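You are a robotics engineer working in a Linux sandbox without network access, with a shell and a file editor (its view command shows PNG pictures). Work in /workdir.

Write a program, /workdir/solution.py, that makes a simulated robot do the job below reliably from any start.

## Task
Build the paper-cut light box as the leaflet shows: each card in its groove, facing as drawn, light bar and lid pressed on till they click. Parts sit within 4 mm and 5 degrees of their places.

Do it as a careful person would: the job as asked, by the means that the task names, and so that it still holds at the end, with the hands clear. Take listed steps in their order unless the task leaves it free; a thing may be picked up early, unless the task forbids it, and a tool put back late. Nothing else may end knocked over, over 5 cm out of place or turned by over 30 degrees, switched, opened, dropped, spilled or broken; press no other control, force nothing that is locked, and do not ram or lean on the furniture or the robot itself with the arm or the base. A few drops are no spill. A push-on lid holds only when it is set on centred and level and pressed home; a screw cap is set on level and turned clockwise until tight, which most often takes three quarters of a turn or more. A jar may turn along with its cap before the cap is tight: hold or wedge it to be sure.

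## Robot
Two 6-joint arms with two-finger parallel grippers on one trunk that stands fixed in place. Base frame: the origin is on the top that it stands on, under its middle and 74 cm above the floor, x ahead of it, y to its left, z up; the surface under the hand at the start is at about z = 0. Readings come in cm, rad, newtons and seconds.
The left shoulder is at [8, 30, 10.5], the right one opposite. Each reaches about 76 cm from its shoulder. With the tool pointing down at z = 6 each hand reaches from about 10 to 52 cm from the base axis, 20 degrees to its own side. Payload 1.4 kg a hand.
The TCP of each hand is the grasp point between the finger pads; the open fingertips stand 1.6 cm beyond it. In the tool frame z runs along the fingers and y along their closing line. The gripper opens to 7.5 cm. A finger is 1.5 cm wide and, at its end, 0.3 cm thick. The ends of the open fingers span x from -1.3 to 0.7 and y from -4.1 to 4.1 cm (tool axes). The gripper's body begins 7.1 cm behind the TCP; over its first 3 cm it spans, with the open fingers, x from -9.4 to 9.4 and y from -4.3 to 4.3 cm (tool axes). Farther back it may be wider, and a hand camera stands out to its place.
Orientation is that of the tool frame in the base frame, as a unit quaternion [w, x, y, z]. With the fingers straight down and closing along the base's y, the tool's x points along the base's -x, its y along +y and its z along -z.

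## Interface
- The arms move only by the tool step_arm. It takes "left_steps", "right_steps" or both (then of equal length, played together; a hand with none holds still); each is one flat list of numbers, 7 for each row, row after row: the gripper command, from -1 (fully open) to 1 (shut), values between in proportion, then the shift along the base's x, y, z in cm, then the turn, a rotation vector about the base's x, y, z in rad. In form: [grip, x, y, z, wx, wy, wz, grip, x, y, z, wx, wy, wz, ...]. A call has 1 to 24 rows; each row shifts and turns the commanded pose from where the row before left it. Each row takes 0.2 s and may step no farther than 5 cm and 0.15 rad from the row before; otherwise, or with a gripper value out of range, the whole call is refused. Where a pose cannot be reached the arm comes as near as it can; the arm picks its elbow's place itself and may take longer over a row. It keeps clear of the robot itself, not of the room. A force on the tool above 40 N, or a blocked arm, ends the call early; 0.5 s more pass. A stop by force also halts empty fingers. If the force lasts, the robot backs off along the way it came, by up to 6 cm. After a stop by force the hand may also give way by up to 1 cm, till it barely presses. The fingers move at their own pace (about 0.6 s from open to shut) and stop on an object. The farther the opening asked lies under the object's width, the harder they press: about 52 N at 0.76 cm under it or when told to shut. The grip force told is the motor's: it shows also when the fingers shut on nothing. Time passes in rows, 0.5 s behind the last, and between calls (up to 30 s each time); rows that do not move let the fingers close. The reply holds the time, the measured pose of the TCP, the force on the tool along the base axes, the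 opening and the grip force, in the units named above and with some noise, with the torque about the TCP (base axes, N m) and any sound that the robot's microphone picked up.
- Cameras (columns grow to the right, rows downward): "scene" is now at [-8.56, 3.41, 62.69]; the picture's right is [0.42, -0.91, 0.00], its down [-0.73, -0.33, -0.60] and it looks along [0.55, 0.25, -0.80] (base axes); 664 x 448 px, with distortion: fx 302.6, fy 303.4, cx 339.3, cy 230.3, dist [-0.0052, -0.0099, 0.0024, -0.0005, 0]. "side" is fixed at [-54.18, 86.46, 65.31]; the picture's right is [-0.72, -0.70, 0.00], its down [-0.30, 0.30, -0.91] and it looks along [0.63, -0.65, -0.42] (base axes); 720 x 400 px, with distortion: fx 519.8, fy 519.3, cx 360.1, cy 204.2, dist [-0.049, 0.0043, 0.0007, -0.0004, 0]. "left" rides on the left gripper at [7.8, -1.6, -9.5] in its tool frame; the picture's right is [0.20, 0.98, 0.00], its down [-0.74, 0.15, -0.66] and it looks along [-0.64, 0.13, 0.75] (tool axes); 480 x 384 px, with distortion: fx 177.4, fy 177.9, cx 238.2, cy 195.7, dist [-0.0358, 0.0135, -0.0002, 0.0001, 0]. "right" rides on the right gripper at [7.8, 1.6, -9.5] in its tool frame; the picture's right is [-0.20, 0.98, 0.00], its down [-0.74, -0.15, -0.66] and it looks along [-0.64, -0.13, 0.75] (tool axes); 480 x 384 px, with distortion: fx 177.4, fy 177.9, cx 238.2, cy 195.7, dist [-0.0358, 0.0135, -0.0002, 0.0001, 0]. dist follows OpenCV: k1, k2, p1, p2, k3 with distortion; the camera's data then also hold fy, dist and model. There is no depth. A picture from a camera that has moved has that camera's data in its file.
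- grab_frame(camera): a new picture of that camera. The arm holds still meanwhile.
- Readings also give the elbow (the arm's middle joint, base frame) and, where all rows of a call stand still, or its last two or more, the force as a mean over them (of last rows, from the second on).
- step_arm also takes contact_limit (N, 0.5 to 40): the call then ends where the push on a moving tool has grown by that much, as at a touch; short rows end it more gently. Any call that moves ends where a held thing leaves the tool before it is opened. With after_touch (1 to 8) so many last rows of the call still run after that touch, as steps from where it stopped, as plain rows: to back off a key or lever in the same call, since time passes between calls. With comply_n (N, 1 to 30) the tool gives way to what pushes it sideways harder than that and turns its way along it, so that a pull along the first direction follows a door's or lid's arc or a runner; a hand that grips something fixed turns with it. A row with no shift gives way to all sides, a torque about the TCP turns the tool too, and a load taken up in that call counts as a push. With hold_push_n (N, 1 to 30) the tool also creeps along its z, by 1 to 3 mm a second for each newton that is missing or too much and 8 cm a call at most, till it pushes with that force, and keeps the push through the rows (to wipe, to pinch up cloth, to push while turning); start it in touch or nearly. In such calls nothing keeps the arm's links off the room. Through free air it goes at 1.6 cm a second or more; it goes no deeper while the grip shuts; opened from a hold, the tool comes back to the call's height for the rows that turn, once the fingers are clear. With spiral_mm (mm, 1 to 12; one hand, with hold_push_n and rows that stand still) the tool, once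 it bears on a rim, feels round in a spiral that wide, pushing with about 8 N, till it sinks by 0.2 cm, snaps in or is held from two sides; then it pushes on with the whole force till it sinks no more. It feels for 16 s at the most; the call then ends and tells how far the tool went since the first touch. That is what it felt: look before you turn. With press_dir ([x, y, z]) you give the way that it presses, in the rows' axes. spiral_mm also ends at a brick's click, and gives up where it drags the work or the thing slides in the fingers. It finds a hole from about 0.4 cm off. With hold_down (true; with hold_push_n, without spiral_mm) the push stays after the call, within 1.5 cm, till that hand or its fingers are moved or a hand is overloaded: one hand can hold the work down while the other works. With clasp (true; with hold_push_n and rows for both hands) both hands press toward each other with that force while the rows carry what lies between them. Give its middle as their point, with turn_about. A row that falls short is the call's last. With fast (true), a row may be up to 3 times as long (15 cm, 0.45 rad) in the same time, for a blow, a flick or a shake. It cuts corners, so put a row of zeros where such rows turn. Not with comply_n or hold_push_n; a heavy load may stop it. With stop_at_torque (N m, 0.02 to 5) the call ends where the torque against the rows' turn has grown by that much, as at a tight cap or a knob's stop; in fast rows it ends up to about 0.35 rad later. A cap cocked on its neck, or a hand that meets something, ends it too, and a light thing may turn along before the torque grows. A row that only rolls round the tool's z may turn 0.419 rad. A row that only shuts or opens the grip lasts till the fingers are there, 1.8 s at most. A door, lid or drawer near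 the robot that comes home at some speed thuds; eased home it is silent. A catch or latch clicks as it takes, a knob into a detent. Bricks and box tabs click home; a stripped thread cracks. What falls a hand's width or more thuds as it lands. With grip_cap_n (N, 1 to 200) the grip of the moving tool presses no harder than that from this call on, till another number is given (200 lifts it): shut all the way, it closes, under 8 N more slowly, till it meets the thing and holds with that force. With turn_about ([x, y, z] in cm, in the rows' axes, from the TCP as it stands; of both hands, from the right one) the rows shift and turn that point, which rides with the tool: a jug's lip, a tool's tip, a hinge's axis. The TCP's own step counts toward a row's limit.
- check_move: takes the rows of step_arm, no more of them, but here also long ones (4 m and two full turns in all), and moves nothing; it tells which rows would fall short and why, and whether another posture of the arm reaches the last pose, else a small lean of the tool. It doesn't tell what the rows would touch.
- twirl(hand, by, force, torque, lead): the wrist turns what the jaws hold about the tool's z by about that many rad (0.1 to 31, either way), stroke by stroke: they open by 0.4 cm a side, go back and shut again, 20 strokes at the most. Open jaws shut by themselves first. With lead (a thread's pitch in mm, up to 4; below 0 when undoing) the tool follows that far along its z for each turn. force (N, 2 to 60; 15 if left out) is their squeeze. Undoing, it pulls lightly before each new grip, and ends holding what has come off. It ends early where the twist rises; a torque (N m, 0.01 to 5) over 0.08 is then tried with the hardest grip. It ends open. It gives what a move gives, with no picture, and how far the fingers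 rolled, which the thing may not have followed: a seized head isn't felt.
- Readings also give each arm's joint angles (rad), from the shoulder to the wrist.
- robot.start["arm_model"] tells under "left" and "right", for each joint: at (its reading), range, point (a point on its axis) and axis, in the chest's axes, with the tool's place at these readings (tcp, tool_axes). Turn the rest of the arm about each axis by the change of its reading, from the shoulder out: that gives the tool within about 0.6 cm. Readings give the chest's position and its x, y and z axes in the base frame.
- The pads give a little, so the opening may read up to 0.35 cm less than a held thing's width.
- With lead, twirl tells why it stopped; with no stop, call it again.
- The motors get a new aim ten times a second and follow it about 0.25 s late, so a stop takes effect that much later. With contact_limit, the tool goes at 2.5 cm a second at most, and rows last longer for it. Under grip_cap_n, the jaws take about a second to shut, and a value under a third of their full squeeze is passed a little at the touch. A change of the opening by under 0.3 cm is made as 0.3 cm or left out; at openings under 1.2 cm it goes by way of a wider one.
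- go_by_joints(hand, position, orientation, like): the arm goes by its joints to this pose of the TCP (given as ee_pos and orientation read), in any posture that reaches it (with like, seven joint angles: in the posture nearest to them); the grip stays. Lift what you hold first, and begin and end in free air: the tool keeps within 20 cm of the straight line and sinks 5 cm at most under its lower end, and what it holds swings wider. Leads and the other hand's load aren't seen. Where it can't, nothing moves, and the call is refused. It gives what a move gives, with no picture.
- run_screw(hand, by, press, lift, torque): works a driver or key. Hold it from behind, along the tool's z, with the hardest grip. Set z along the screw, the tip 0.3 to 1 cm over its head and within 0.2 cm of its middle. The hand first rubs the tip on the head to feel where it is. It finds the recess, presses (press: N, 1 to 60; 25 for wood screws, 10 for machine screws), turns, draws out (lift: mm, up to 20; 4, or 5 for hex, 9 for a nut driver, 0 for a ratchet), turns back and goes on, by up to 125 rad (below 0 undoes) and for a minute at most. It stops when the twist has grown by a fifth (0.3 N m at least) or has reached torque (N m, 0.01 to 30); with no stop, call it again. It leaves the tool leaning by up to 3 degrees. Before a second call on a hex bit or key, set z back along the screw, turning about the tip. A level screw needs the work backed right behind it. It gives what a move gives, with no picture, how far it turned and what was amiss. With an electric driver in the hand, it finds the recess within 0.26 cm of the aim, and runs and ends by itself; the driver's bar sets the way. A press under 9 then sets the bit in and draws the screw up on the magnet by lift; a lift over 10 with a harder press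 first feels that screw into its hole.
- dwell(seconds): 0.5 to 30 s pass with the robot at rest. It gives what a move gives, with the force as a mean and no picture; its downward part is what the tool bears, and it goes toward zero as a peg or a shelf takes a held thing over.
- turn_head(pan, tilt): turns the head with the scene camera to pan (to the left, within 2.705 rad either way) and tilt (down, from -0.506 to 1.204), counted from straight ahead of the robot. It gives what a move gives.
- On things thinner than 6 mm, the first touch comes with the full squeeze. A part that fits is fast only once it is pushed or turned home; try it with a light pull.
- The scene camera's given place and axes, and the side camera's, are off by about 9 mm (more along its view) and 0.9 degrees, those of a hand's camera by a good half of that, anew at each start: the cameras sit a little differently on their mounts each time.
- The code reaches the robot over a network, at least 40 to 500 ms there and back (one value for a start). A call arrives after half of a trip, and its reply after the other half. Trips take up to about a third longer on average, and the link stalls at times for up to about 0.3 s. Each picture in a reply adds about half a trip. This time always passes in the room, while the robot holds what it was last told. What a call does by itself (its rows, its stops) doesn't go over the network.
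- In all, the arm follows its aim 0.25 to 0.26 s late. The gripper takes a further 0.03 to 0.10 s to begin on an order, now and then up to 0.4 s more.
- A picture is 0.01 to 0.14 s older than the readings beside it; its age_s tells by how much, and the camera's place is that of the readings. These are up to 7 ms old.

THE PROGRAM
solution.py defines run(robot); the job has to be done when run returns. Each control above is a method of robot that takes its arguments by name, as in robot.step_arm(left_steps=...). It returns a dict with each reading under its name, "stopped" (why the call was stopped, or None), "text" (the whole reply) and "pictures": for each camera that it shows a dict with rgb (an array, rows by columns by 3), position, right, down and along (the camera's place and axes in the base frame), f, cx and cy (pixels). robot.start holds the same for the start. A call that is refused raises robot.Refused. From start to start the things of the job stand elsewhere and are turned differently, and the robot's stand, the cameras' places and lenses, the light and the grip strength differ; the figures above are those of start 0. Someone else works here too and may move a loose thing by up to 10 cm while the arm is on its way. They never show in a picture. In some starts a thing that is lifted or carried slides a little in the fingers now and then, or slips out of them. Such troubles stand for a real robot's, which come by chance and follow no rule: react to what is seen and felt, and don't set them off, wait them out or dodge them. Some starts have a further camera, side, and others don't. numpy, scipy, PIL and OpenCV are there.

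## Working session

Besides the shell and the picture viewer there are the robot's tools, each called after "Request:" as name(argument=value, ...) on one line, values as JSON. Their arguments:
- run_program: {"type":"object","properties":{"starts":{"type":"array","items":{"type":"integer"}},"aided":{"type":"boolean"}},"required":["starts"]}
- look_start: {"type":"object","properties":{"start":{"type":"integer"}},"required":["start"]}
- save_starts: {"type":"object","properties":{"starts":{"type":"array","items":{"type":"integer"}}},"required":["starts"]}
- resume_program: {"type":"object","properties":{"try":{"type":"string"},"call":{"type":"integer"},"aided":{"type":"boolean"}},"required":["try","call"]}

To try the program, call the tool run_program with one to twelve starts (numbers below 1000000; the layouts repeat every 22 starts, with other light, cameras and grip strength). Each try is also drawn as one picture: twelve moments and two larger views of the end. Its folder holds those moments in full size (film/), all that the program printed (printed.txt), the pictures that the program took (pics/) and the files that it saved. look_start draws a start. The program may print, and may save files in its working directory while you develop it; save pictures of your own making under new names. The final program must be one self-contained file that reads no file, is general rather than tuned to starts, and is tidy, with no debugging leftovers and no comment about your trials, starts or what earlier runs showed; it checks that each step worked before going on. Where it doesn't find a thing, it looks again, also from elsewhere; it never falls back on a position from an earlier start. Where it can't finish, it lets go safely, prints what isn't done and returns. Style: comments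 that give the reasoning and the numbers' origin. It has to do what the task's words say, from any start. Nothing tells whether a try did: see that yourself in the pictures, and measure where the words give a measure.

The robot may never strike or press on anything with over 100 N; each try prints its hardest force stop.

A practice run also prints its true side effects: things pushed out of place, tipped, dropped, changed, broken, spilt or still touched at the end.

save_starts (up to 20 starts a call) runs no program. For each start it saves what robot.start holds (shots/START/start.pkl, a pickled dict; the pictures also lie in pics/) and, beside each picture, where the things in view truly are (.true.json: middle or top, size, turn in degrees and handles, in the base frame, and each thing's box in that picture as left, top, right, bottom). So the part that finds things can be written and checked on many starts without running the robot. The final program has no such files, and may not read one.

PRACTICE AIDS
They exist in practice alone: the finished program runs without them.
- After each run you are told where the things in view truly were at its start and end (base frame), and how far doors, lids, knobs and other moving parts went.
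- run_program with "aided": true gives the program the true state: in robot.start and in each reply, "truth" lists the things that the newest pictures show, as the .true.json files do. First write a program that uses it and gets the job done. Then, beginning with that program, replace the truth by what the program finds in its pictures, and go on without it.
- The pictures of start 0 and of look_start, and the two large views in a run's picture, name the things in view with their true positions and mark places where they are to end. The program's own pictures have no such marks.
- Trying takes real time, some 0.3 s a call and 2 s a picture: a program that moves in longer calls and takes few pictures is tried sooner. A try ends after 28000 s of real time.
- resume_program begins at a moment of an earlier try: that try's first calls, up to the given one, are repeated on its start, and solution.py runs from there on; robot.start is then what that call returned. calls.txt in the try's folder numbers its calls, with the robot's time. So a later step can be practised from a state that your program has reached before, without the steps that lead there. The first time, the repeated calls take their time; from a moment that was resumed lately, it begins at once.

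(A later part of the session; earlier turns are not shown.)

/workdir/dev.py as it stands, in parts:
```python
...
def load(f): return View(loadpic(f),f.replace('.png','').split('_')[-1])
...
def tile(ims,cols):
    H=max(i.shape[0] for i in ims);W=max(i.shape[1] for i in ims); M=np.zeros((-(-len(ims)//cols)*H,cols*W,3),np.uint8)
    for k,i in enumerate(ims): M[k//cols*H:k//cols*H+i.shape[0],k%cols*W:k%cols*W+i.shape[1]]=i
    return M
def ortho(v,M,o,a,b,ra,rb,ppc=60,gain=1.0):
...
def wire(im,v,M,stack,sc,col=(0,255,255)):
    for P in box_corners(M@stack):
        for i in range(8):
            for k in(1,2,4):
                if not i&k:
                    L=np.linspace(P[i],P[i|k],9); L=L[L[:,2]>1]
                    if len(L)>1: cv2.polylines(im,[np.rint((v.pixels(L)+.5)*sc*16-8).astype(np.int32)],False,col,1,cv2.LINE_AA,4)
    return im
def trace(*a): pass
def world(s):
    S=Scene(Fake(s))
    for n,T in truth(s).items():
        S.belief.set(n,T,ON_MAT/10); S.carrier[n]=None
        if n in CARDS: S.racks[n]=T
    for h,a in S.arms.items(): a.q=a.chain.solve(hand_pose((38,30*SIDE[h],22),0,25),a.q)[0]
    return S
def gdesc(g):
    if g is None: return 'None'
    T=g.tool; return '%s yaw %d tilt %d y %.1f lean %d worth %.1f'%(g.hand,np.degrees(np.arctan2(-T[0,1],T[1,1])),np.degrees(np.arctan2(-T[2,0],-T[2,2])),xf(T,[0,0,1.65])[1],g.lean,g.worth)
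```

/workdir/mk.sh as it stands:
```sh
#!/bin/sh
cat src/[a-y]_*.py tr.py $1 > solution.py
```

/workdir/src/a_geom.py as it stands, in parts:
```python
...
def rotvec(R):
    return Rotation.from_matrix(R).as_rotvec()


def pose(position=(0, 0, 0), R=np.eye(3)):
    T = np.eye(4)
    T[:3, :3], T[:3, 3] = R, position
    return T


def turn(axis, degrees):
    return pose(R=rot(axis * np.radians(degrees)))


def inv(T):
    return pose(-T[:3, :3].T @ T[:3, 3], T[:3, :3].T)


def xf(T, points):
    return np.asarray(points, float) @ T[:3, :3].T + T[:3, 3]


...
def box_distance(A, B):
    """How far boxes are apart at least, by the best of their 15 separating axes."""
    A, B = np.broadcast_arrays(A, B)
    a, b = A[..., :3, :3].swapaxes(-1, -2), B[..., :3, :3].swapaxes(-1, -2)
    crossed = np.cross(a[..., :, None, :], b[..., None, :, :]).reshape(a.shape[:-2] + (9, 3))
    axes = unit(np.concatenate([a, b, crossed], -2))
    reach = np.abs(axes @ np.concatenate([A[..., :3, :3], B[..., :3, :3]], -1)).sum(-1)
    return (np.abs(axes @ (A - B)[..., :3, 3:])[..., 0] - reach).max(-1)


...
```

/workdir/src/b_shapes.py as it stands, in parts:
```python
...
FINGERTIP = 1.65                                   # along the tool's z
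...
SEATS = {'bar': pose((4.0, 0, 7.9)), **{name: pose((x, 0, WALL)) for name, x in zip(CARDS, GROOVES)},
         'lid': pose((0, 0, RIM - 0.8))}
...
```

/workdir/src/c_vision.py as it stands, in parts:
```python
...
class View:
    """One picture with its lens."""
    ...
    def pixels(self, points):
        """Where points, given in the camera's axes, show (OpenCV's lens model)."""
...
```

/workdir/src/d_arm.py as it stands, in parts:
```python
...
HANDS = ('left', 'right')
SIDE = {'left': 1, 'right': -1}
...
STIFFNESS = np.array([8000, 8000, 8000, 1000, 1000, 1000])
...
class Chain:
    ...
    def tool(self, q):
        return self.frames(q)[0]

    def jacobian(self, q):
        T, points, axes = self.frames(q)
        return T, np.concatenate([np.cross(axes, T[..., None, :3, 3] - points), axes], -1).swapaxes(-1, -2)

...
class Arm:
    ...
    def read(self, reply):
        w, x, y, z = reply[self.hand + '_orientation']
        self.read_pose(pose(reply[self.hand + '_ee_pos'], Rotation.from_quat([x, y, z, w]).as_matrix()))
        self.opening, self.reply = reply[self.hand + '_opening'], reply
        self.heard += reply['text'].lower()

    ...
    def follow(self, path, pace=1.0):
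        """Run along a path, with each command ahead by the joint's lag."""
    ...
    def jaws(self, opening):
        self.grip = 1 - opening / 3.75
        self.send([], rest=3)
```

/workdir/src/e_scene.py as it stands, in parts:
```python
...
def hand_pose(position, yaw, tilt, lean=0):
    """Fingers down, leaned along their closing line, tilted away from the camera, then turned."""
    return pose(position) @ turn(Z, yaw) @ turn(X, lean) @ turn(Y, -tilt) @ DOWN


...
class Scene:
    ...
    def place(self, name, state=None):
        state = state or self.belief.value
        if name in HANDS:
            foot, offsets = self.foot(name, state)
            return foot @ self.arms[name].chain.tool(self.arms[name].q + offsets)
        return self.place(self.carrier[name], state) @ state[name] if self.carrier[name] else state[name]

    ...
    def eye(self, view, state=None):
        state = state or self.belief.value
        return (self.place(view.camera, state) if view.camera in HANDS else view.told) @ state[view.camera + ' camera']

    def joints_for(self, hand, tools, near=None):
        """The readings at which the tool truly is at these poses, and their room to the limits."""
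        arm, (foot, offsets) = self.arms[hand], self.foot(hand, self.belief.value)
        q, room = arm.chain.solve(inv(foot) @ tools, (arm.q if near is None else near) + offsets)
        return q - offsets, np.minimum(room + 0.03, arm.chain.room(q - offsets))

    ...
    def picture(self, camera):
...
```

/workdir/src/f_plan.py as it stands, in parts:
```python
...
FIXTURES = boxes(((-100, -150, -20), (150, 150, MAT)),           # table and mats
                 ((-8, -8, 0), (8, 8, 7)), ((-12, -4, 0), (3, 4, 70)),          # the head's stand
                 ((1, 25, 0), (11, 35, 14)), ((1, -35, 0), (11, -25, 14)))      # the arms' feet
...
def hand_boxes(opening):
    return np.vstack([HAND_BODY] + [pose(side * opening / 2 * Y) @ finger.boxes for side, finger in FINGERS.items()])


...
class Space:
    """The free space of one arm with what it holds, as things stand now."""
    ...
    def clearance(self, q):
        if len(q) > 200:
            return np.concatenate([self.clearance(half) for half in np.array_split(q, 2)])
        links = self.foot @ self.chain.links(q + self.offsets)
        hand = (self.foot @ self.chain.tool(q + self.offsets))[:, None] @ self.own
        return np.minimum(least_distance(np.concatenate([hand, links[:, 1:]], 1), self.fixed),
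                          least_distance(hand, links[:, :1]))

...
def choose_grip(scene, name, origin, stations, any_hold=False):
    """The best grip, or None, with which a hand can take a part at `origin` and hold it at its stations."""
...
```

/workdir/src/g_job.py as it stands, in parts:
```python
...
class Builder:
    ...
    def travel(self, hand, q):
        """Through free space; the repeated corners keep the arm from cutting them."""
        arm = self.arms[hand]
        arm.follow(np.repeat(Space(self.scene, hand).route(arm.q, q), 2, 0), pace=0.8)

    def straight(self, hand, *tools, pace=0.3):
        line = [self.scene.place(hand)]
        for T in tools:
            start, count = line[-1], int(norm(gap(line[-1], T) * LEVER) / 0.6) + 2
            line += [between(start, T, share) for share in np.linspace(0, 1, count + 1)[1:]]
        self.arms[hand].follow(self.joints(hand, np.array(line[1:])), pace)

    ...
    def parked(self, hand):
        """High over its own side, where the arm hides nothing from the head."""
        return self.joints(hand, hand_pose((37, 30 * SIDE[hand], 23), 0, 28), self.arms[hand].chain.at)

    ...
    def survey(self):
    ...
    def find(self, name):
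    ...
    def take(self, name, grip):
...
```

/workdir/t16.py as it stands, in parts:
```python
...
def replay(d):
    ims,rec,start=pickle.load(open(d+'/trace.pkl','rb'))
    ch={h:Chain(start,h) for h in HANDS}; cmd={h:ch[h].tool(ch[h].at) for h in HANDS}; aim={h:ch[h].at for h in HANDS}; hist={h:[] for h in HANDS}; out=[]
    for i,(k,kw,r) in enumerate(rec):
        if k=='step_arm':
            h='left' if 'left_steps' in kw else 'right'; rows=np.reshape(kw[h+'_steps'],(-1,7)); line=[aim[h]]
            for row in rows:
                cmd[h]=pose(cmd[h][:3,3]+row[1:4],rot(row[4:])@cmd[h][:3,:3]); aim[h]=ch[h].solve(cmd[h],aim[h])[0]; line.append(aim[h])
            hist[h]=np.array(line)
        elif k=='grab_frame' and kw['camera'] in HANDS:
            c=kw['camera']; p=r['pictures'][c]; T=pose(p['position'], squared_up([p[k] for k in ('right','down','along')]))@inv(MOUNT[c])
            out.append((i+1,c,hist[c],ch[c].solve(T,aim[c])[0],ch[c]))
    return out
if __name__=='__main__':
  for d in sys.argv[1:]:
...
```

```bash
cd /workdir && sed -i "s/out.append((i+1,c,hist\[c\],ch\[c\].solve(T,aim\[c\])\[0\],ch\[c\]))/ch[c].W=getattr(ch[c],'W',{}); ch[c].W[i+1]=np.r_[last[c+'_wrist_force'],np.array(last[c+'_torque'])*100]; out.append((i+1,c,hist[c],ch[c].solve(T,aim[c])[0],ch[c]))/; s/            hist\[h\]=np.array(line)/            hist[h]=np.array(line); last=r/" t16.py && cat > t18.py <<'EOF'
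exec(open('t16.py').read().split("if __name__")[0])
for d in sys.argv[1:]:
    print(d); prev={}
    for i,c,line,q,ch in replay(d):
        T,J=ch.jacobian(q); dith=len(line)==22 and np.allclose(line[1],line[2],atol=1e-4)
        lag=-J.T@ch.W[i]/STIFFNESS; w=J@(line[-1]-q-lag)
        if c in prev and T[2,3]>13.5 and abs(T[1,3]-11)<8 and (dith or i<90): print('%3d'%i,c[0],'D' if dith else ' ',' '.join('%4d'%x for x in (line[-1]-q)*1e3),' byforce',' '.join('%4d'%x for x in lag*1e3), 'diff',' '.join('%4d'%x for x in (line[-1]-q-lag)*1e3))
        prev[c]=q
EOF
python t18.py runs/011_start0 runs/011_start5
```

```text
runs/011_start0
 10 l      7   10  -18   16  -15  -16  byforce   -7   -7  -30 -148  -23  -24 diff   14   18   11  164    7    8
 15 r     -4   23  -23   27  -19  -18  byforce  -14  -19  -41 -283   20  -37 diff    9   43   18  311  -40   18
 30 l      8  -32   30   -8   18   16  byforce   10    9   30  165  -21   36 diff   -2  -41    0 -173   39  -19
 34 l D   -2  -11    9  -10   -1    2  byforce    0   -4   -3    6   -2    2 diff   -2   -7   12  -17    0    0
 37 l    -13    7   30  -17  -22  -19  byforce   -4    9   13   27   33  -13 diff   -8   -1   17  -44  -56   -5
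 40 l      9    7  -12  -26   24   18  byforce   -2  -10  -36 -204   -9  -17 diff   11   18   23  177   34   35
 43 l      3   15   23  -24   11   10  byforce    0    7    6   -8    9    0 diff    2    7   17  -15    2    9
 50 l     -8   14  -12   13  -19   -8  byforce  -10  -11  -35 -182   22  -36 diff    2   26   23  196  -41   27
 69 r      0   14  -11   23   14   12  byforce    2  -29  -45 -326  -13  -10 diff   -1   43   34  349   28   23
 73 r D    0  -10   20   -9    0   -1  byforce    0    7   10   70    0    7 diff    0  -18    9  -79    0   -9
 76 r D   -4  -13   -1   -9   -3   -1  byforce    0  -21  -27 -165   -1  -14 diff   -3    7   26  156   -2   12
 79 r D   -1  -15    8   -7    0   -1  byforce   -1  -21  -27 -165   -5  -10 diff    0    6   36  158    6    9
 82 r D   -1  -20    9  -13   -2   -1  byforce    0  -12  -12  -61   -1   -3 diff   -1   -8   22   47   -1    1
 85 r D   -2  -17   15  -11   -2   -6  byforce    0   16   23  149    1   11 diff   -3  -34   -8 -161   -3  -18
 88 r D   -2  -14   23  -10   -1   -2  byforce    0  -16  -20 -117   -5   -8 diff   -1    1   44  106    4    5
runs/011_start5
 10 l      4   14  -20   15  -25  -22  byforce   -3  -12  -33 -142  -36  -25 diff    8   27   13  158   11    2
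 15 r      8   21  -19   28  -18  -16  byforce    0  -18  -36 -237  -13  -22 diff    7   39   16  266   -5    6
 32 l     11  -13   16  -24   19   21  byforce   13    7   25  135  -43   30 diff   -2  -20   -8 -160   63   -8
 36 l D    3   -4    6   -9   -3    2  byforce    2    0    6   44   -9    9 diff    1   -5    0  -54    5   -6
 39 l D    0   -6    0   -6   -5   -1  byforce   -1   -2   -4  -17    7   -7 diff    1   -4    4   11  -13    6
 42 l D    0   -6    4   -6   -5    0  byforce    0   -1    2   29    6    5 diff    0   -5    1  -35  -11   -4
 45 l     -7   12   22  -15  -20  -14  byforce   -6   12   16   14   46  -16 diff   -1    0    6  -29  -66    2
 48 l     15   16   14  -26   24   21  byforce    5   10    8  -18  -11    6 diff   10    5    5   -8   35   14
 51 l      9    8   24  -30   17   18  byforce    8    9   11    4  -22    7 diff    1   -1   12  -35   40   11
 54 l      7  -28   29  -34   12   14  byforce   10    5   26  139  -32   29 diff   -2  -34    3 -173   45  -14
 58 l     -5   12  -20   16    7   -3  byforce  -10   -7  -27 -135   42  -20 diff    5   19    6  152  -34   17
 73 l    -10  -16   21   14  -22  -16  byforce   -2    1   15  109   24    0 diff   -8  -17    6  -94  -47  -16
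 77 l D    3   -7    5   -7   -3    0  byforce    1   -1    0    8   -7    0 diff    1   -5    4  -16    3    0
 80 l     -6    6   13  -12  -21  -14  byforce   -8    2    1  -22   45  -21 diff    1    3   11   10  -66    6
 83 l     11   10  -18  -23   21   14  byforce    0  -11  -32 -152  -25   -4 diff   12   22   14  129   46   19
 86 l      9   12   22  -26   14   17  byforce    7    6    9   11  -26   12 diff    1    5   12  -38   40    5
 89 l     10  -19   25  -32   12   17  byforce    6    6   28  150  -18   28 diff    3  -26   -3 -182   31  -10
114 l D    4   -4    3   -9   -2    5  byforce    1   -1    2   35   -7    8 diff    2   -3    0  -45    4   -3
117 l D    6   -4    8  -11   -4    6  byforce    1    0    0   -1   -9    1 diff    5   -3    9   -9    4    4
152 l D    9   -8   10  -11    0    7  byforce   -2    3   14   78   14    9 diff   12  -12   -3  -89  -13   -2
191 r D    0   -3   -5   -1   -2   -2  byforce    0    3    9   78    1    1 diff    0   -6  -15  -80   -3   -3
194 r D    1    1  -11    5    0    1  byforce    1   -9  -13  -78  -11   -3 diff    0   10    1   84   12    5
233 l D    8   -1    0   -6   -1    8  byforce   -4   -3  -12  -64   17  -12 diff   12    1   13   57  -18   21
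236 l D    6   -3    0   -4    0    6  byforce    0   -1   -2   -5   -1   -2 diff    6   -2    3    1    1    9
276 l D    7   -3    6  -11   -1    5  byforce    0   -2    0   17   -2    4 diff    7   -1    6  -28    0    1
```

```bash
cd /workdir && cat > t14.py <<'EOF'
exec(open('dev.py').read())
for s in range(22):
    S=world(s); C=S.place('case'); n='bar'
    if n not in S.carrier: print(s,'no truth'); continue
    B=S.place(n); print(s,B[:2,3],round(np.degrees(rotvec(B[:3,:3])[2])),end=' '); t=time.time()
    st=lambda h:[pose(3.4*Z)@SEATS[n],SEATS[n]]
    G=[choose_grip(S,n,B@turn(Z,f),st) for f in(0,180)]; print([gdesc(g) for g in G],'| lid',gdesc(choose_grip(S,'lid',S.place('lid'),lambda h:[pose(1.6*Z)@SEATS['lid'],SEATS['lid']])),'%.1fs'%(time.time()-t))
    if not any(G): t=time.time(); print('     any:',[gdesc(choose_grip(S,n,B@turn(Z,f),st,True)) for f in(0,180)],'%.1fs'%(time.time()-t))
EOF
python t14.py
```

```text
0 [17.7 32.1] 4 ['left yaw -90 tilt 18 y 0.0 lean 0 worth 5.1', 'left yaw -90 tilt 9 y -1.0 lean 0 worth 5.0'] | lid left yaw -105 tilt 14 y 0.0 lean 0 worth 8.7 0.2s
1 [19.8 33.2] 3 ['None', 'None'] | lid left yaw -105 tilt 14 y 0.0 lean 0 worth 8.7 0.2s
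     any: ['None', 'None'] 1.1s
2 [16.6 26.8] 3 ['left yaw -90 tilt 3 y -1.0 lean 0 worth 4.7', 'None'] | lid right yaw 59 tilt 14 y 0.0 lean 0 worth 8.7 0.2s
3 [17.6 43.3] 23 ['None', 'left yaw -90 tilt 3 y 0.0 lean 0 worth 4.9'] | lid left yaw -105 tilt 14 y 0.0 lean 0 worth 8.7 0.2s
4 [17.6 39.1] -17 ['None', 'None'] | lid left yaw -105 tilt 14 y 0.0 lean 0 worth 8.7 0.2s
     any: ['None', 'None'] 1.2s
5 [45.  34.1] -14 ['left yaw -90 tilt 12 y 0.0 lean 0 worth 5.1', 'left yaw -90 tilt 14 y 0.0 lean 0 worth 5.1'] | lid left yaw -105 tilt 14 y 0.0 lean 0 worth 8.7 0.2s
6 [40.8 40.9] -10 ['None', 'left yaw -90 tilt 3 y -1.0 lean 0 worth 4.8'] | lid left yaw -105 tilt 14 y 0.0 lean 0 worth 8.7 0.2s
7 [41.2 17.5] 5 ['left yaw -90 tilt 3 y 0.0 lean 0 worth 4.9', 'None'] | lid left yaw -90 tilt 14 y 0.0 lean 0 worth 8.7 0.1s
8 [18.1 33.2] 8 ['None', 'left yaw -90 tilt 3 y -1.0 lean 0 worth 4.5'] | lid left yaw -105 tilt 14 y 0.0 lean 0 worth 8.7 0.2s
9 [19.3 40.6] 1 ['None', 'left yaw -90 tilt 0 y -1.0 lean 0 worth 4.5'] | lid left yaw -105 tilt 14 y 0.0 lean 0 worth 8.7 0.2s
10 [38.3 15. ] 5 ['left yaw -90 tilt 12 y -1.0 lean 0 worth 5.1', 'left yaw -90 tilt 0 y -1.0 lean 0 worth 3.9'] | lid left yaw -105 tilt 14 y 0.0 lean 0 worth 8.7 0.2s
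11 [26.  23.7] -86 ['None', 'None'] | lid left yaw -105 tilt 14 y 0.0 lean 0 worth 8.7 0.2s
     any: ['None', 'None'] 1.2s
12 [17.5 29.7] -6 ['left yaw -90 tilt 14 y 0.0 lean 0 worth 5.1', 'None'] | lid left yaw -105 tilt 14 y 0.0 lean 0 worth 8.7 0.2s
13 [38.9 17.2] -28 ['left yaw -90 tilt 18 y 0.0 lean 0 worth 5.1', 'left yaw -90 tilt 0 y 1.0 lean 0 worth 4.5'] | lid left yaw -105 tilt 14 y 0.0 lean 0 worth 8.7 0.2s
14 [43.  30.8] -2 ['left yaw -90 tilt 14 y 0.0 lean 0 worth 5.1', 'left yaw -90 tilt 14 y 0.0 lean 0 worth 5.1'] | lid left yaw -105 tilt 14 y 0.0 lean 0 worth 8.7 0.2s
15 [18.5 34.3] 8 ['None', 'None'] | lid left yaw -105 tilt 14 y 0.0 lean 0 worth 8.7 0.2s
     any: ['left yaw 90 tilt -10 y 2.0 lean 0 worth 3.3', 'left yaw -90 tilt 0 y -3.0 lean 0 worth 3.3'] 1.1s
16 [17.8 32.9] 6 ['left yaw -90 tilt 18 y 1.0 lean 0 worth 4.7', 'left yaw -90 tilt 12 y -1.0 lean 0 worth 5.1'] | lid left yaw -105 tilt 14 y 0.0 lean 0 worth 8.7 0.2s
17 [17.4 29.6] 2 ['left yaw -90 tilt 18 y 0.0 lean 0 worth 5.1', 'None'] | lid left yaw -105 tilt 14 y 0.0 lean 0 worth 8.7 0.2s
18 [16.8 33.1] 19 ['None', 'left yaw -90 tilt 14 y -1.0 lean 0 worth 4.5'] | lid left yaw -105 tilt 14 y 0.0 lean 0 worth 8.7 0.2s
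19 [19.2 33.7] 8 ['None', 'None'] | lid left yaw -105 tilt 14 y 0.0 lean 0 worth 8.7 0.2s
     any: ['None', 'None'] 1.0s
20 [19.7 33.6] 2 ['None', 'None'] | lid left yaw -75 tilt 14 y 0.0 lean 0 worth 8.7 0.2s
     any: ['None', 'None'] 1.1s
21 [41.5 23.5] 7 ['left yaw -90 tilt 3 y 0.0 lean 0 worth 4.9', 'None'] | lid left yaw -105 tilt 14 y 0.0 lean 0 worth 8.7 0.2s
```

```bash
cd /workdir && cat > t19.py <<'EOF'
exec(open('dev.py').read())
FIXTURES[0,2,3]-=1.5
for s in (1,4,11,15,19,20,8,18):
    S=world(s); C=S.place('case'); n='bar'; B=S.place(n); print(s,B[:2,3],round(np.degrees(rotvec(B[:3,:3])[2])))
    P=np.array(list(itertools.product((-90,90),range(-30,61,10),range(-6,7),range(-40,41,5))))
    T=np.array([hand_pose((0,y,.45+.65*abs(np.sin(np.radians(t)))+1.3*abs(np.sin(np.radians(l)))),yaw,t,l)@pose(-FINGERTIP*Z) for yaw,t,y,l in P])
    for h in HANDS:
        q,room=S.joints_for(h,B@T,S.arms[h].chain.at); ok=np.flatnonzero(room>.035)
        if not len(ok): continue
        cl=Space(S,h,2.8,n).clearance(q[ok]); 
        seat=np.max([np.minimum(*[S.joints_for(h,C@pose(z*Z)@SEATS[n]@turn(Z,f)@T[ok],S.arms[h].chain.at)[1] for z in (0,3.4)]) for f in (0,180)],0)
        w=25*np.minimum(room[ok],.12)+4*np.minimum(cl,.8)-(P[ok,2]/5)**2-abs(P[ok,3])/15-(P[ok,1]/40)**2; w[cl<.2]=-99
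        for i in np.argsort(-w)[:3]:
            if w[i]>-99: print('    ',h,P[ok[i]],'room %.2f clear %.2f seat %.2f'%(room[ok[i]],cl[i],seat[i]),q[ok[i]])
print(S.arms['left'].chain.low,S.arms['left'].chain.high)
EOF
python t19.py
```

```text
1 [19.8 33.2] 3
     left [ 90 -10   3 -15] room 0.50 clear 0.47 seat 0.16 [-0.99 -0.37  2.55  0.94  1.26  0.61]
     left [ 90 -10   2 -15] room 0.47 clear 0.42 seat 0.12 [-0.95 -0.41  2.58  0.95  1.26  0.65]
     left [ 90   0   3 -15] room 0.43 clear 0.44 seat 0.02 [-0.87 -0.57  2.63  0.91  1.38  0.77]
4 [17.6 39.1] -17
     left [ 90 -20   2   0] room 0.38 clear 0.78 seat 0.28 [-0.94  0.16  2.16  1.15  1.46  0.31]
     left [ 90 -10   3   0] room 0.49 clear 0.78 seat 0.21 [-0.92  0.02  2.24  1.05  1.51  0.35]
     left [ 90 -10   2  -5] room 0.51 clear 0.87 seat 0.15 [-0.96 -0.04  2.29  1.03  1.44  0.29]
     right [90 50 -4 15] room 0.96 clear 0.25 seat 0.83 [1.37 0.98 0.99 0.28 1.48 0.26]
     right [90 40 -6 15] room 0.67 clear 0.29 seat 0.57 [1.36 1.07 0.71 0.63 1.43 0.24]
11 [26.  23.7] -86
15 [18.5 34.3] 8
     left [ 90 -10   1  -5] room 0.52 clear 0.87 seat 0.11 [-0.9  -0.35  2.54  1.02  1.38  0.79]
     left [90  0  2 -5] room 0.48 clear 0.82 seat 0.04 [-0.8  -0.49  2.57  0.99  1.52  0.91]
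     left [ 90 -10   2  -5] room 0.52 clear 1.01 seat 0.15 [-0.95 -0.32  2.51  1.01  1.39  0.75]
     right [ 90  50   4 -10] room 0.39 clear 0.41 seat 1.15 [ 1.38  1.26  0.43  0.58  1.43 -0.34]
19 [19.2 33.7] 8
     left [ 90 -10   2 -10] room 0.50 clear 0.88 seat 0.13 [-0.96 -0.39  2.56  0.98  1.32  0.74]
     left [ 90   0   2 -10] room 0.44 clear 0.77 seat 0.00 [-0.81 -0.57  2.61  0.96  1.46  0.91]
     left [ 90 -20   1 -10] room 0.52 clear 0.82 seat 0.21 [-1.02 -0.23  2.52  1.02  1.22  0.63]
20 [19.7 33.6] 2
     left [ 90   0   2 -15] room 0.42 clear 0.46 seat -0.02 [-0.84 -0.59  2.63  0.92  1.38  0.78]
     left [ 90   0   1 -15] room 0.40 clear 0.43 seat -0.06 [-0.79 -0.63  2.65  0.93  1.39  0.83]
     left [ 90 -10   2 -15] room 0.49 clear 0.47 seat 0.12 [-0.97 -0.38  2.56  0.95  1.26  0.62]
8 [18.1 33.2] 8
     left [ 90 -10   0  -5] room 0.47 clear 0.80 seat 0.07 [-0.83 -0.44  2.59  1.04  1.38  0.87]
     left [ 90 -20   2   0] room 0.45 clear 0.90 seat 0.28 [-0.98 -0.13  2.45  1.09  1.34  0.7 ]
     left [ 90 -10   3   0] room 0.49 clear 0.85 seat 0.21 [-0.91 -0.27  2.48  1.05  1.45  0.8 ]
     right [ 90  50   5 -10] room 0.46 clear 0.31 seat 1.14 [ 1.39  1.23  0.49  0.54  1.44 -0.34]
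18 [16.8 33.1] 19
     left [90  0  0  5] room 0.40 clear 0.80 seat 0.20 [-0.62 -0.48  2.57  1.14  1.6   1.28]
     left [90  0  1  5] room 0.41 clear 0.81 seat 0.20 [-0.69 -0.47  2.56  1.13  1.6   1.21]
     left [ 90 -10   0   5] room 0.41 clear 0.96 seat 0.11 [-0.83 -0.38  2.56  1.13  1.46  1.07]
[-2.58 -1.54  0.03 -1.54  0.03 -2.06] [3.02 2.06 3.05 1.54 3.11 2.06]
```

```bash
cd /workdir && cat > t20.py <<'EOF'
exec(open('dev.py').read())
FIXTURES[0,2,3]-=1.5
s=11
S=world(s); C=S.place('case'); n='bar'; B=S.place(n); print(s,B[:2,3],round(np.degrees(rotvec(B[:3,:3])[2])))
P=np.array(list(itertools.product((-90,90),range(-60,61,10),np.arange(-6.5,6.6,1),range(-40,41,5))))
T=np.array([hand_pose((0,y,.45+.65*abs(np.sin(np.radians(t)))+1.3*abs(np.sin(np.radians(l)))),yaw,t,l)@pose(-FINGERTIP*Z) for yaw,t,y,l in P])
for h in HANDS:
    q,room=S.joints_for(h,B@T,S.arms[h].chain.at); ok=np.flatnonzero(room>.035)
    sp=Space(S,h,2.8,n); cl=sp.clearance(q[ok]); 
    for i in np.argsort(-cl)[:8]:
        H=(B@T[ok[i]])@sp.own; D=box_distance(H[:,None],sp.fixed[None]); a,b=np.unravel_index(D.argmin(),D.shape)
        print('    ',h,P[ok[i]],'room %.2f clear %.2f'%(room[ok[i]],cl[i]),q[ok[i]],a,b,D.min().round(2),sp.fixed[b][:3,3])
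EOF
python t20.py; python - <<'EOF'
import cv2,glob
ims=[cv2.imread(f) for f in sorted(glob.glob('/workdir/shots/11/pics/000_*.png'))]
print([i.shape for i in ims], sorted(glob.glob('/workdir/runs/011_start11/pics/*.png'))[:8])
EOF
python show.py 011_start11 2 800 6rf 8rf
```

```text
11 [26.  23.7] -86
     left [ 90.  -10.    6.5  25. ] room 0.20 clear 0.01 [0.35 0.54 1.62 1.34 1.89 0.51] 12 44 0.01 [37.  33.5  5.9]
     left [90.   0.  -3.5  0. ] room 0.60 clear -0.00 [ 0.29 -0.13  2.34  0.94  1.57  0.36] 0 32 0.0 [31.5 13.   6.2]
     left [90.   0.   6.5  0. ] room 0.58 clear -0.00 [0.18 0.22 1.96 0.96 1.57 0.25] 0 44 0.0 [37.  33.5  5.9]
     left [90.   0.  -1.5  0. ] room 0.60 clear -0.00 [ 0.26 -0.06  2.27  0.93  1.57  0.33] 0 32 0.0 [31.5 13.   6.2]
     left [90.   0.   5.5  0. ] room 0.59 clear -0.00 [0.18 0.19 2.   0.95 1.57 0.25] 0 32 0.0 [31.5 13.   6.2]
     left [90.   0.   4.5  0. ] room 0.59 clear -0.00 [0.19 0.16 2.04 0.94 1.57 0.26] 0 32 0.0 [31.5 13.   6.2]
     left [90.   0.   2.5  0. ] room 0.60 clear -0.01 [0.21 0.09 2.12 0.93 1.57 0.28] 0 32 0.0 [31.5 13.   6.2]
     left [90.   0.  -0.5  0. ] room 0.61 clear -0.01 [ 0.25 -0.02  2.23  0.93  1.57  0.32] 0 32 0.0 [31.5 13.   6.2]
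     right [-90.  -30.   -6.5 -20. ] room 0.39 clear -0.72 [ 1.55  0.79  1.32  0.64  2.06 -1.67] 11 40 -0.72 [22.95 20.05  6.2 ]
     right [-90.  -30.   -6.5 -25. ] room 0.40 clear -0.73 [ 1.55  0.73  1.44  0.48  2.05 -1.66] 11 40 -0.73 [22.95 20.05  6.2 ]
     right [-90.  -30.   -6.5 -30. ] room 0.40 clear -0.74 [ 1.55  0.68  1.56  0.33  2.05 -1.66] 11 40 -0.74 [22.95 20.05  6.2 ]
     right [-90.  -30.   -6.5 -35. ] room 0.40 clear -0.74 [ 1.55  0.65  1.66  0.18  2.04 -1.66] 11 39 -0.74 [18.5  19.88  6.2 ]
     right [90.   0.   5.5 30. ] room 0.34 clear -0.96 [0.98 1.23 0.37 1.11 1.26 0.98] 2 32 -0.96 [31.5 13.   6.2]
     right [-90.  -30.   -5.5 -20. ] room 0.37 clear -1.07 [ 1.53  0.79  1.32  0.63  2.05 -1.69] 12 39 -1.07 [18.5  19.88  6.2 ]
     right [-90.  -20.   -6.5 -25. ] room 0.35 clear -1.18 [ 1.49  0.69  1.45  0.53  1.85 -1.71] 11 40 -1.18 [22.95 20.05  6.2 ]
     right [-90.  -20.   -6.5 -30. ] room 0.35 clear -1.19 [ 1.49  0.63  1.57  0.37  1.84 -1.71] 11 40 -1.19 [22.95 20.05  6.2 ]
[(384, 480, 3), (384, 480, 3), (448, 664, 3), (400, 720, 3)] ['/workdir/runs/011_start11/pics/000_left.png', '/workdir/runs/011_start11/pics/000_right.png', '/workdir/runs/011_start11/pics/000_scene.png', '/workdir/runs/011_start11/pics/000_side.png', '/workdir/runs/011_start11/pics/007_scene.png', '/workdir/runs/011_start11/pics/010_left.png', '/workdir/runs/011_start11/pics/012_left.png', '/workdir/runs/011_start11/pics/016_right.png']Traceback (most recent call last):
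  File "/workdir/show.py", line 6, in <module>
    f=glob.glob(f'runs/{d}/pics/{int(k):03d}_*.png')[0]; key=f.split('/')[-1][:-4]; im=cv2.imread(f); F=ims.get(key,[])
      ~~~~~~~~~~~~~~~~~~~~~~~~~~~~~~~~~~~~~~~~~~~~~~^^^
IndexError: list index out of range
```

```bash
cd /workdir && sed -i 's/    axes = unit(np.concatenate(\[a, b, crossed\], -2))/    axes = unit(np.concatenate([a, b, crossed + 1e-7], -2))/' src/a_geom.py && cat > x3.py <<'EOF'
@traced
def run(robot):
    B=Builder(robot); S=B.scene; out=[]
    for hand, arm in B.arms.items():
        B.straight(hand, pose(3 * Z) @ S.place(hand) @ turn(Y, -8), pace=0.5); arm.follow([B.parked(hand)])
    L=B.arms['left']; L.jaws(2.6)
    robot.turn_head(pan=0.6,tilt=0.6)
    L.follow([np.array([0,-.3,1.2,.6,1.57,0])])
    for q in ([0,-.45,1.0,.5,0.3,r] for r in (-1.9,-1.1,-.3,.5,1.3,2.0)):
        L.follow([np.array(q)]); v=S.picture('scene'); out.append((v.rgb,v.focal,v.centre,v.dist,inv(S.eye(v))@S.place('left'),L.opening))
    pickle.dump(out,open('hand.pkl','wb'))
EOF
python - <<'EOF'
exec(open('dev.py').read())
S=world(0); ch=S.arms['left'].chain
for q5 in (.3,2.8): print(ch.tool(np.array([0,-.45,1.0,.5,q5,0])))
EOF
```

```text
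[[ 0.5   0.83  0.26 17.07]
 [ 0.    0.3  -0.96 14.12]
 [-0.87  0.48  0.15 60.61]
 [ 0.    0.    0.    1.  ]]
[[ 0.5  -0.82  0.29 17.65]
 [-0.    0.34  0.94 45.68]
 [-0.87 -0.47  0.17 60.94]
 [ 0.    0.    0.    1.  ]]
```

```bash
cd /workdir && sed -i 's/pan=0.6,tilt=0.6/pan=0.55,tilt=0.25/' x3.py && ./mk.sh x3.py
```

```text
(no output)
```

Request:
run_program(starts=[11], aided=true)

```text
start 11: the program ran to its end; ended at 33 s after 19 calls; force stops 0; side effects: none; picture: runs/012_start11/film.png
truly, at the start (base frame, cm): scalloped mount middle [27.3, 33.5, 5.9], turned -90.0 degrees; grass layer middle [32.4, 33.5, 5.9], turned -90.0 degrees; owl layer middle [18.3, -7.5, 5.9], turned -90.0 degrees; tree layer middle [22.8, 33.5, 5.9], turned -90.0 degrees; fir layer middle [28.2, -7.5, 5.9], turned -90.0 degrees; hill layer middle [23.4, -7.5, 5.9], turned -90.0 degrees; sky layer middle [37.0, 33.5, 5.9], turned -90.0 degrees; battery light bar middle [26.0, 23.7, 1.7], turned 4.0 degrees; light box lid middle [38.4, -6.2, 2.4], turned -89.0 degrees; washi tape roll middle [42.9, -41.0, 1.7], turned -90.0 degrees; pink page frame middle [27.5, -29.5, 1.9], turned -90.0 degrees; sequin pot middle [42.9, -49.0, 2.0], turned -90.0 degrees; light box case middle [25.0, 13.0, 6.2], turned -90.0 degrees; light box leaflet middle [59.5, 15.1, 13.3], turned -90.0 degrees; teal cover front middle [26.9, -46.9, 3.3], turned to 12.0 degrees (shut 90.0, open 0.0); teal cover spine middle [26.9, -54.8, 1.9], turned to -0.0 degrees (shut 90.0, open 0.0)
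truly, at the end (base frame, cm): scalloped mount middle [27.3, 33.5, 5.9], turned -90.0 degrees; grass layer middle [32.4, 33.5, 5.9], turned -90.0 degrees; owl layer middle [18.3, -7.5, 5.9], turned -90.0 degrees; tree layer middle [22.8, 33.5, 5.9], turned -90.0 degrees; fir layer middle [28.2, -7.5, 5.9], turned -90.0 degrees; hill layer middle [23.4, -7.5, 5.9], turned -90.0 degrees; sky layer middle [37.0, 33.5, 5.9], turned -90.0 degrees; battery light bar middle [26.0, 23.7, 1.7], turned 4.0 degrees; light box lid middle [38.4, -6.2, 2.4], turned -89.0 degrees; pink page frame middle [27.5, -29.5, 1.9], turned -90.0 degrees; washi tape roll middle [42.9, -41.0, 1.7], turned -90.0 degrees; teal cover front middle [26.9, -46.9, 3.3], turned to 12.0 degrees (shut 90.0, open 0.0); sequin pot middle [42.9, -49.0, 2.0], turned -90.0 degrees; teal cover spine middle [26.9, -54.8, 1.9], turned to -0.0 degrees (shut 90.0, open 0.0); book box project board middle [31.5, -58.0, 0.9], turned -90.0 degrees; book box leaflet middle [58.6, -58.0, 13.3], turned -90.0 degrees
truly, parts that move: teal cover front turns from 90 (shut) to 0 (open) degrees: 12 at the start, 12 to 12 on the way, 12 at the end; teal cover spine turns from 90 (shut) to 0 (open) degrees: -0 at the start, -0 to -0 on the way, -0 at the end
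```

```bash
cd /workdir && cat > t21.py <<'EOF'
exec(open('dev.py').read())
out=pickle.load(open('runs/012_start11/hand.pkl','rb')); ims=[]
for rgb,f,c,d,M,op in out:
    v=View(dict(rgb=rgb,f=f[0],fy=f[1],cx=c[0],cy=c[1],dist=d,position=(0,0,0),right=X,down=Y,along=Z),'scene')
    sc=2; im=cv2.resize((255*(rgb[:,:,::-1]/255.)**.55).astype(np.uint8),None,fx=sc,fy=sc,interpolation=cv2.INTER_CUBIC)
    if len(sys.argv)>1: wire(im,v,M,hand_boxes(op),sc)
    u=(v.pixels(xf(M,[-1,0,-7]))*sc).astype(int); ims.append(im[max(u[1]-270,0):u[1]+270,u[0]-260:u[0]+260]); print(inv(M)[:3,3])
cv2.imwrite('v/a.png',tile(ims,3))
EOF
python t21.py
```

```text
[-15.95  19.48   3.55]
[-28.57   4.86   3.22]
[-23.68 -11.5    3.6 ]
[ -9.32 -22.91   3.33]
[  9.99 -19.59   3.08]
[17.82 -6.3   3.53]
```

View /workdir/v/a.png

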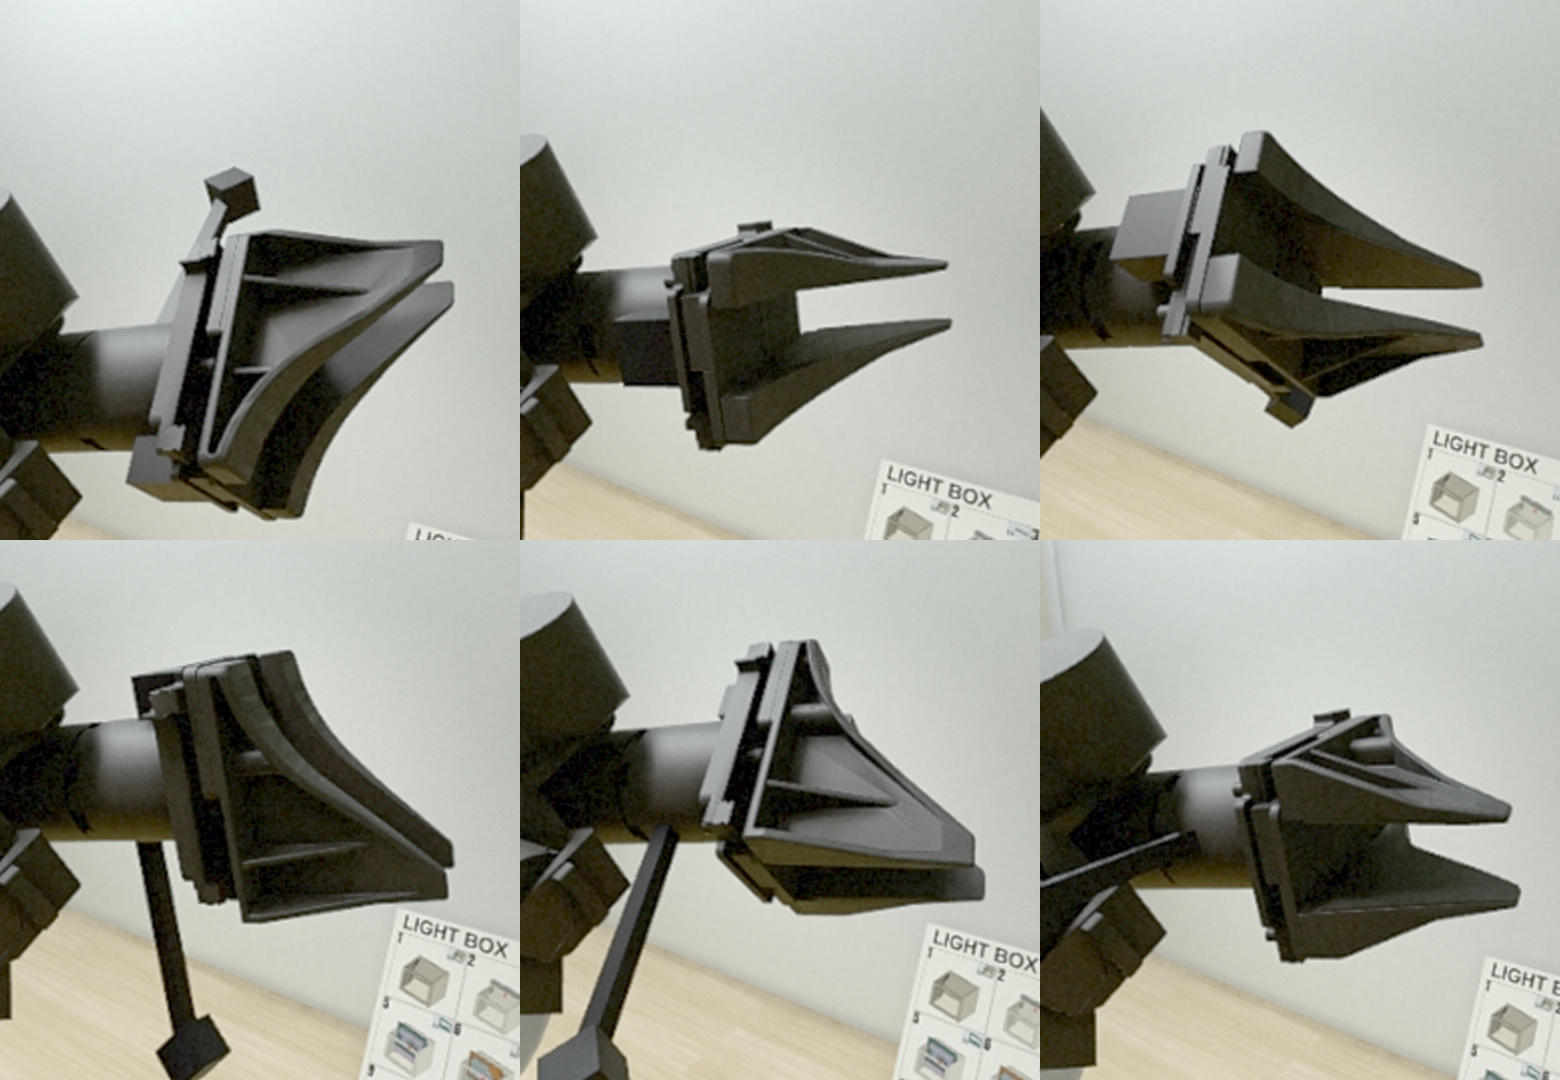

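```bash
cd /workdir && cat > t21.py <<'EOF'
exec(open('dev.py').read())
out=pickle.load(open('runs/012_start11/hand.pkl','rb')); ims=[]
for k,(rgb,f,c,d,M,op) in enumerate(out):
    v=View(dict(rgb=rgb,f=f[0],fy=f[1],cx=c[0],cy=c[1],dist=d,position=(0,0,0),right=X,down=Y,along=Z),'scene')
    if k==3: ims.append(ortho(v,M,(0,-op/2,0),X,Z,(-12,11),(-16,3),ppc=36,gain=1.8))
    if k==1: ims.append(ortho(v,M,(-9.2,0,0),Y,Z,(-7,7),(-16,3),ppc=36,gain=1.8))
cv2.imwrite('v/a.png',np.hstack(ims))
EOF
python t21.py
```

```text
(no output)
```

View /workdir/v/a.png

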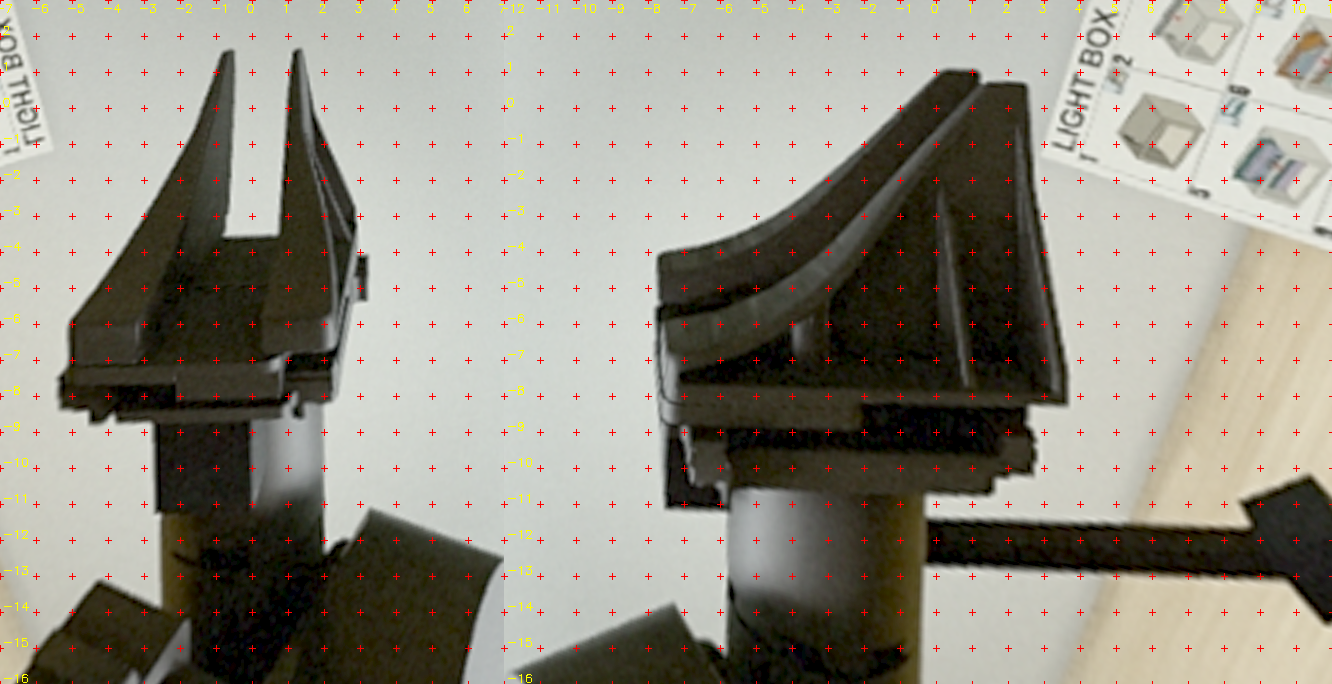

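```bash
cd /workdir
cat > x3.py <<'EOF'
@traced
def run(robot):
    B=Builder(robot); B.survey(); S=B.scene; out=[]
    n='lid'; B.find(n); g=choose_grip(S,n,S.place(n),lambda h:[pose(1.6*Z)@SEATS[n],SEATS[n]]); trace('grip',n,g)
    B.take(n,g); h=g.hand; A=B.arms[h]; B.travel(h,B.parked(h)); s=SIDE[h]
    robot.turn_head(pan=0.55*s,tilt=0.3)
    A.follow([np.array([0,-.3,1.2,.6,1.57,0])])
    for q in ([j*s,-.45,1.0,.6,1.57-s*1.45,r] for j,r in ((-.5,0),(-.9,0),(-1.3,0),(-1.3,1.5),(-.7,1.5))):
        A.follow([np.array(q)],pace=.6); v=S.picture('scene'); out.append((v.rgb,v.focal,v.centre,v.dist,inv(S.eye(v))@S.place('lid'),A.opening))
    pickle.dump(out,open('hand.pkl','wb'))
EOF
python - <<'EOF'
exec(open('dev.py').read())
S=world(0); ch=S.arms['left'].chain
for j in (-.5,-.9,-1.3): print(ch.tool(np.array([j,-.45,1.0,.6,.12,0]))[:3,2:].T)
EOF
./mk.sh x3.py
```

```text
[[ 0.57 -0.82  0.05]
 [21.44 19.63 58.12]]
[[ 0.85 -0.53  0.05]
 [24.26 26.46 58.12]]
[[ 0.99 -0.16  0.05]
 [24.2  33.85 58.12]]
```

```bash
cd /workdir && python - <<'EOF'
exec(open('dev.py').read())
S=world(0); ch=S.arms['left'].chain
for j in (.3,.6,.9,1.2):
    T=ch.tool(np.array([j,-.1,.75,.6,.12,0])); print(T[:3,3],T[:3,2],xf(inv(T),[-7,3,64]))
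EOF
sed -i 's/(\[j\*s,-.45,1.0,.6,1.57-s\*1.45,r\] for j,r in .*/([j*s,-.1,.75,.6,1.57-s*1.45,r] for j,r in ((.3,0),(.6,0),(.9,0),(.9,1.5),(.3,1.5))):/; s/pan=0.55\*s,tilt=0.3/pan=0.75*s,tilt=0.3/' x3.py && ./mk.sh x3.py
```

```text
[19.95  8.41 58.69] [-0.18 -0.98  0.04] [-12.66 -22.66  10.5 ]
[12.94  5.25 58.69] [-0.47 -0.88  0.04] [ -9.83 -14.22  11.5 ]
[ 5.32  4.31 58.69] [-0.71 -0.71  0.04] [-7.13 -5.84  9.83]
[-2.25  5.66 58.69] [-0.88 -0.47  0.04] [-4.8   1.73  5.64]
```

Request:
run_program(starts=[11], aided=true)

```text
start 11: the program ran to its end; ended at 116 s after 46 calls; force stops 0; side effects: lb lid is still touched; picture: runs/013_start11/film.png
truly, at the start (base frame, cm): scalloped mount middle [27.3, 33.5, 5.9], turned -90.0 degrees; grass layer middle [32.4, 33.5, 5.9], turned -90.0 degrees; owl layer middle [18.3, -7.5, 5.9], turned -90.0 degrees; tree layer middle [22.8, 33.5, 5.9], turned -90.0 degrees; fir layer middle [28.2, -7.5, 5.9], turned -90.0 degrees; hill layer middle [23.4, -7.5, 5.9], turned -90.0 degrees; sky layer middle [37.0, 33.5, 5.9], turned -90.0 degrees; battery light bar middle [26.0, 23.7, 1.7], turned 4.0 degrees; light box lid middle [38.4, -6.2, 2.4], turned -89.0 degrees; washi tape roll middle [42.9, -41.0, 1.7], turned -90.0 degrees; pink page frame middle [27.5, -29.5, 1.9], turned -90.0 degrees; sequin pot middle [42.9, -49.0, 2.0], turned -90.0 degrees; light box case middle [25.0, 13.0, 6.2], turned -90.0 degrees; light box leaflet middle [59.5, 15.1, 13.3], turned -90.0 degrees; teal cover front middle [26.9, -46.9, 3.3], turned to 12.0 degrees (shut 90.0, open 0.0); teal cover spine middle [26.9, -54.8, 1.9], turned to -0.0 degrees (shut 90.0, open 0.0)
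truly, at the end (base frame, cm): scalloped mount middle [27.3, 33.5, 5.9], turned -90.0 degrees; grass layer middle [32.4, 33.5, 5.9], turned -90.0 degrees; owl layer middle [18.3, -7.5, 5.9], turned -90.0 degrees; tree layer middle [22.8, 33.5, 5.9], turned -90.0 degrees; fir layer middle [28.2, -7.5, 5.9], turned -90.0 degrees; hill layer middle [23.4, -7.5, 5.9], turned -90.0 degrees; sky layer middle [37.0, 33.5, 5.9], turned -90.0 degrees; battery light bar middle [26.0, 23.7, 1.7], turned 4.0 degrees; light box lid middle [13.9, 8.5, 60.9], turned -25.0 degrees; pink page frame middle [27.5, -29.5, 1.9], turned -90.0 degrees; washi tape roll middle [42.9, -41.0, 1.7], turned -90.0 degrees; teal cover front middle [26.9, -46.9, 3.3], turned to 12.0 degrees (shut 90.0, open 0.0); sequin pot middle [42.9, -49.0, 2.0], turned -90.0 degrees; teal cover spine middle [26.9, -54.8, 1.9], turned to -0.0 degrees (shut 90.0, open 0.0); book box project board middle [31.5, -58.0, 0.9], turned -90.0 degrees; book box leaflet middle [58.6, -58.0, 13.3], turned -90.0 degrees
truly, parts that move: teal cover front turns from 90 (shut) to 0 (open) degrees: 12 at the start, 12 to 12 on the way, 12 at the end; teal cover spine turns from 90 (shut) to 0 (open) degrees: -0 at the start, -0 to -0 on the way, -0 at the end
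```

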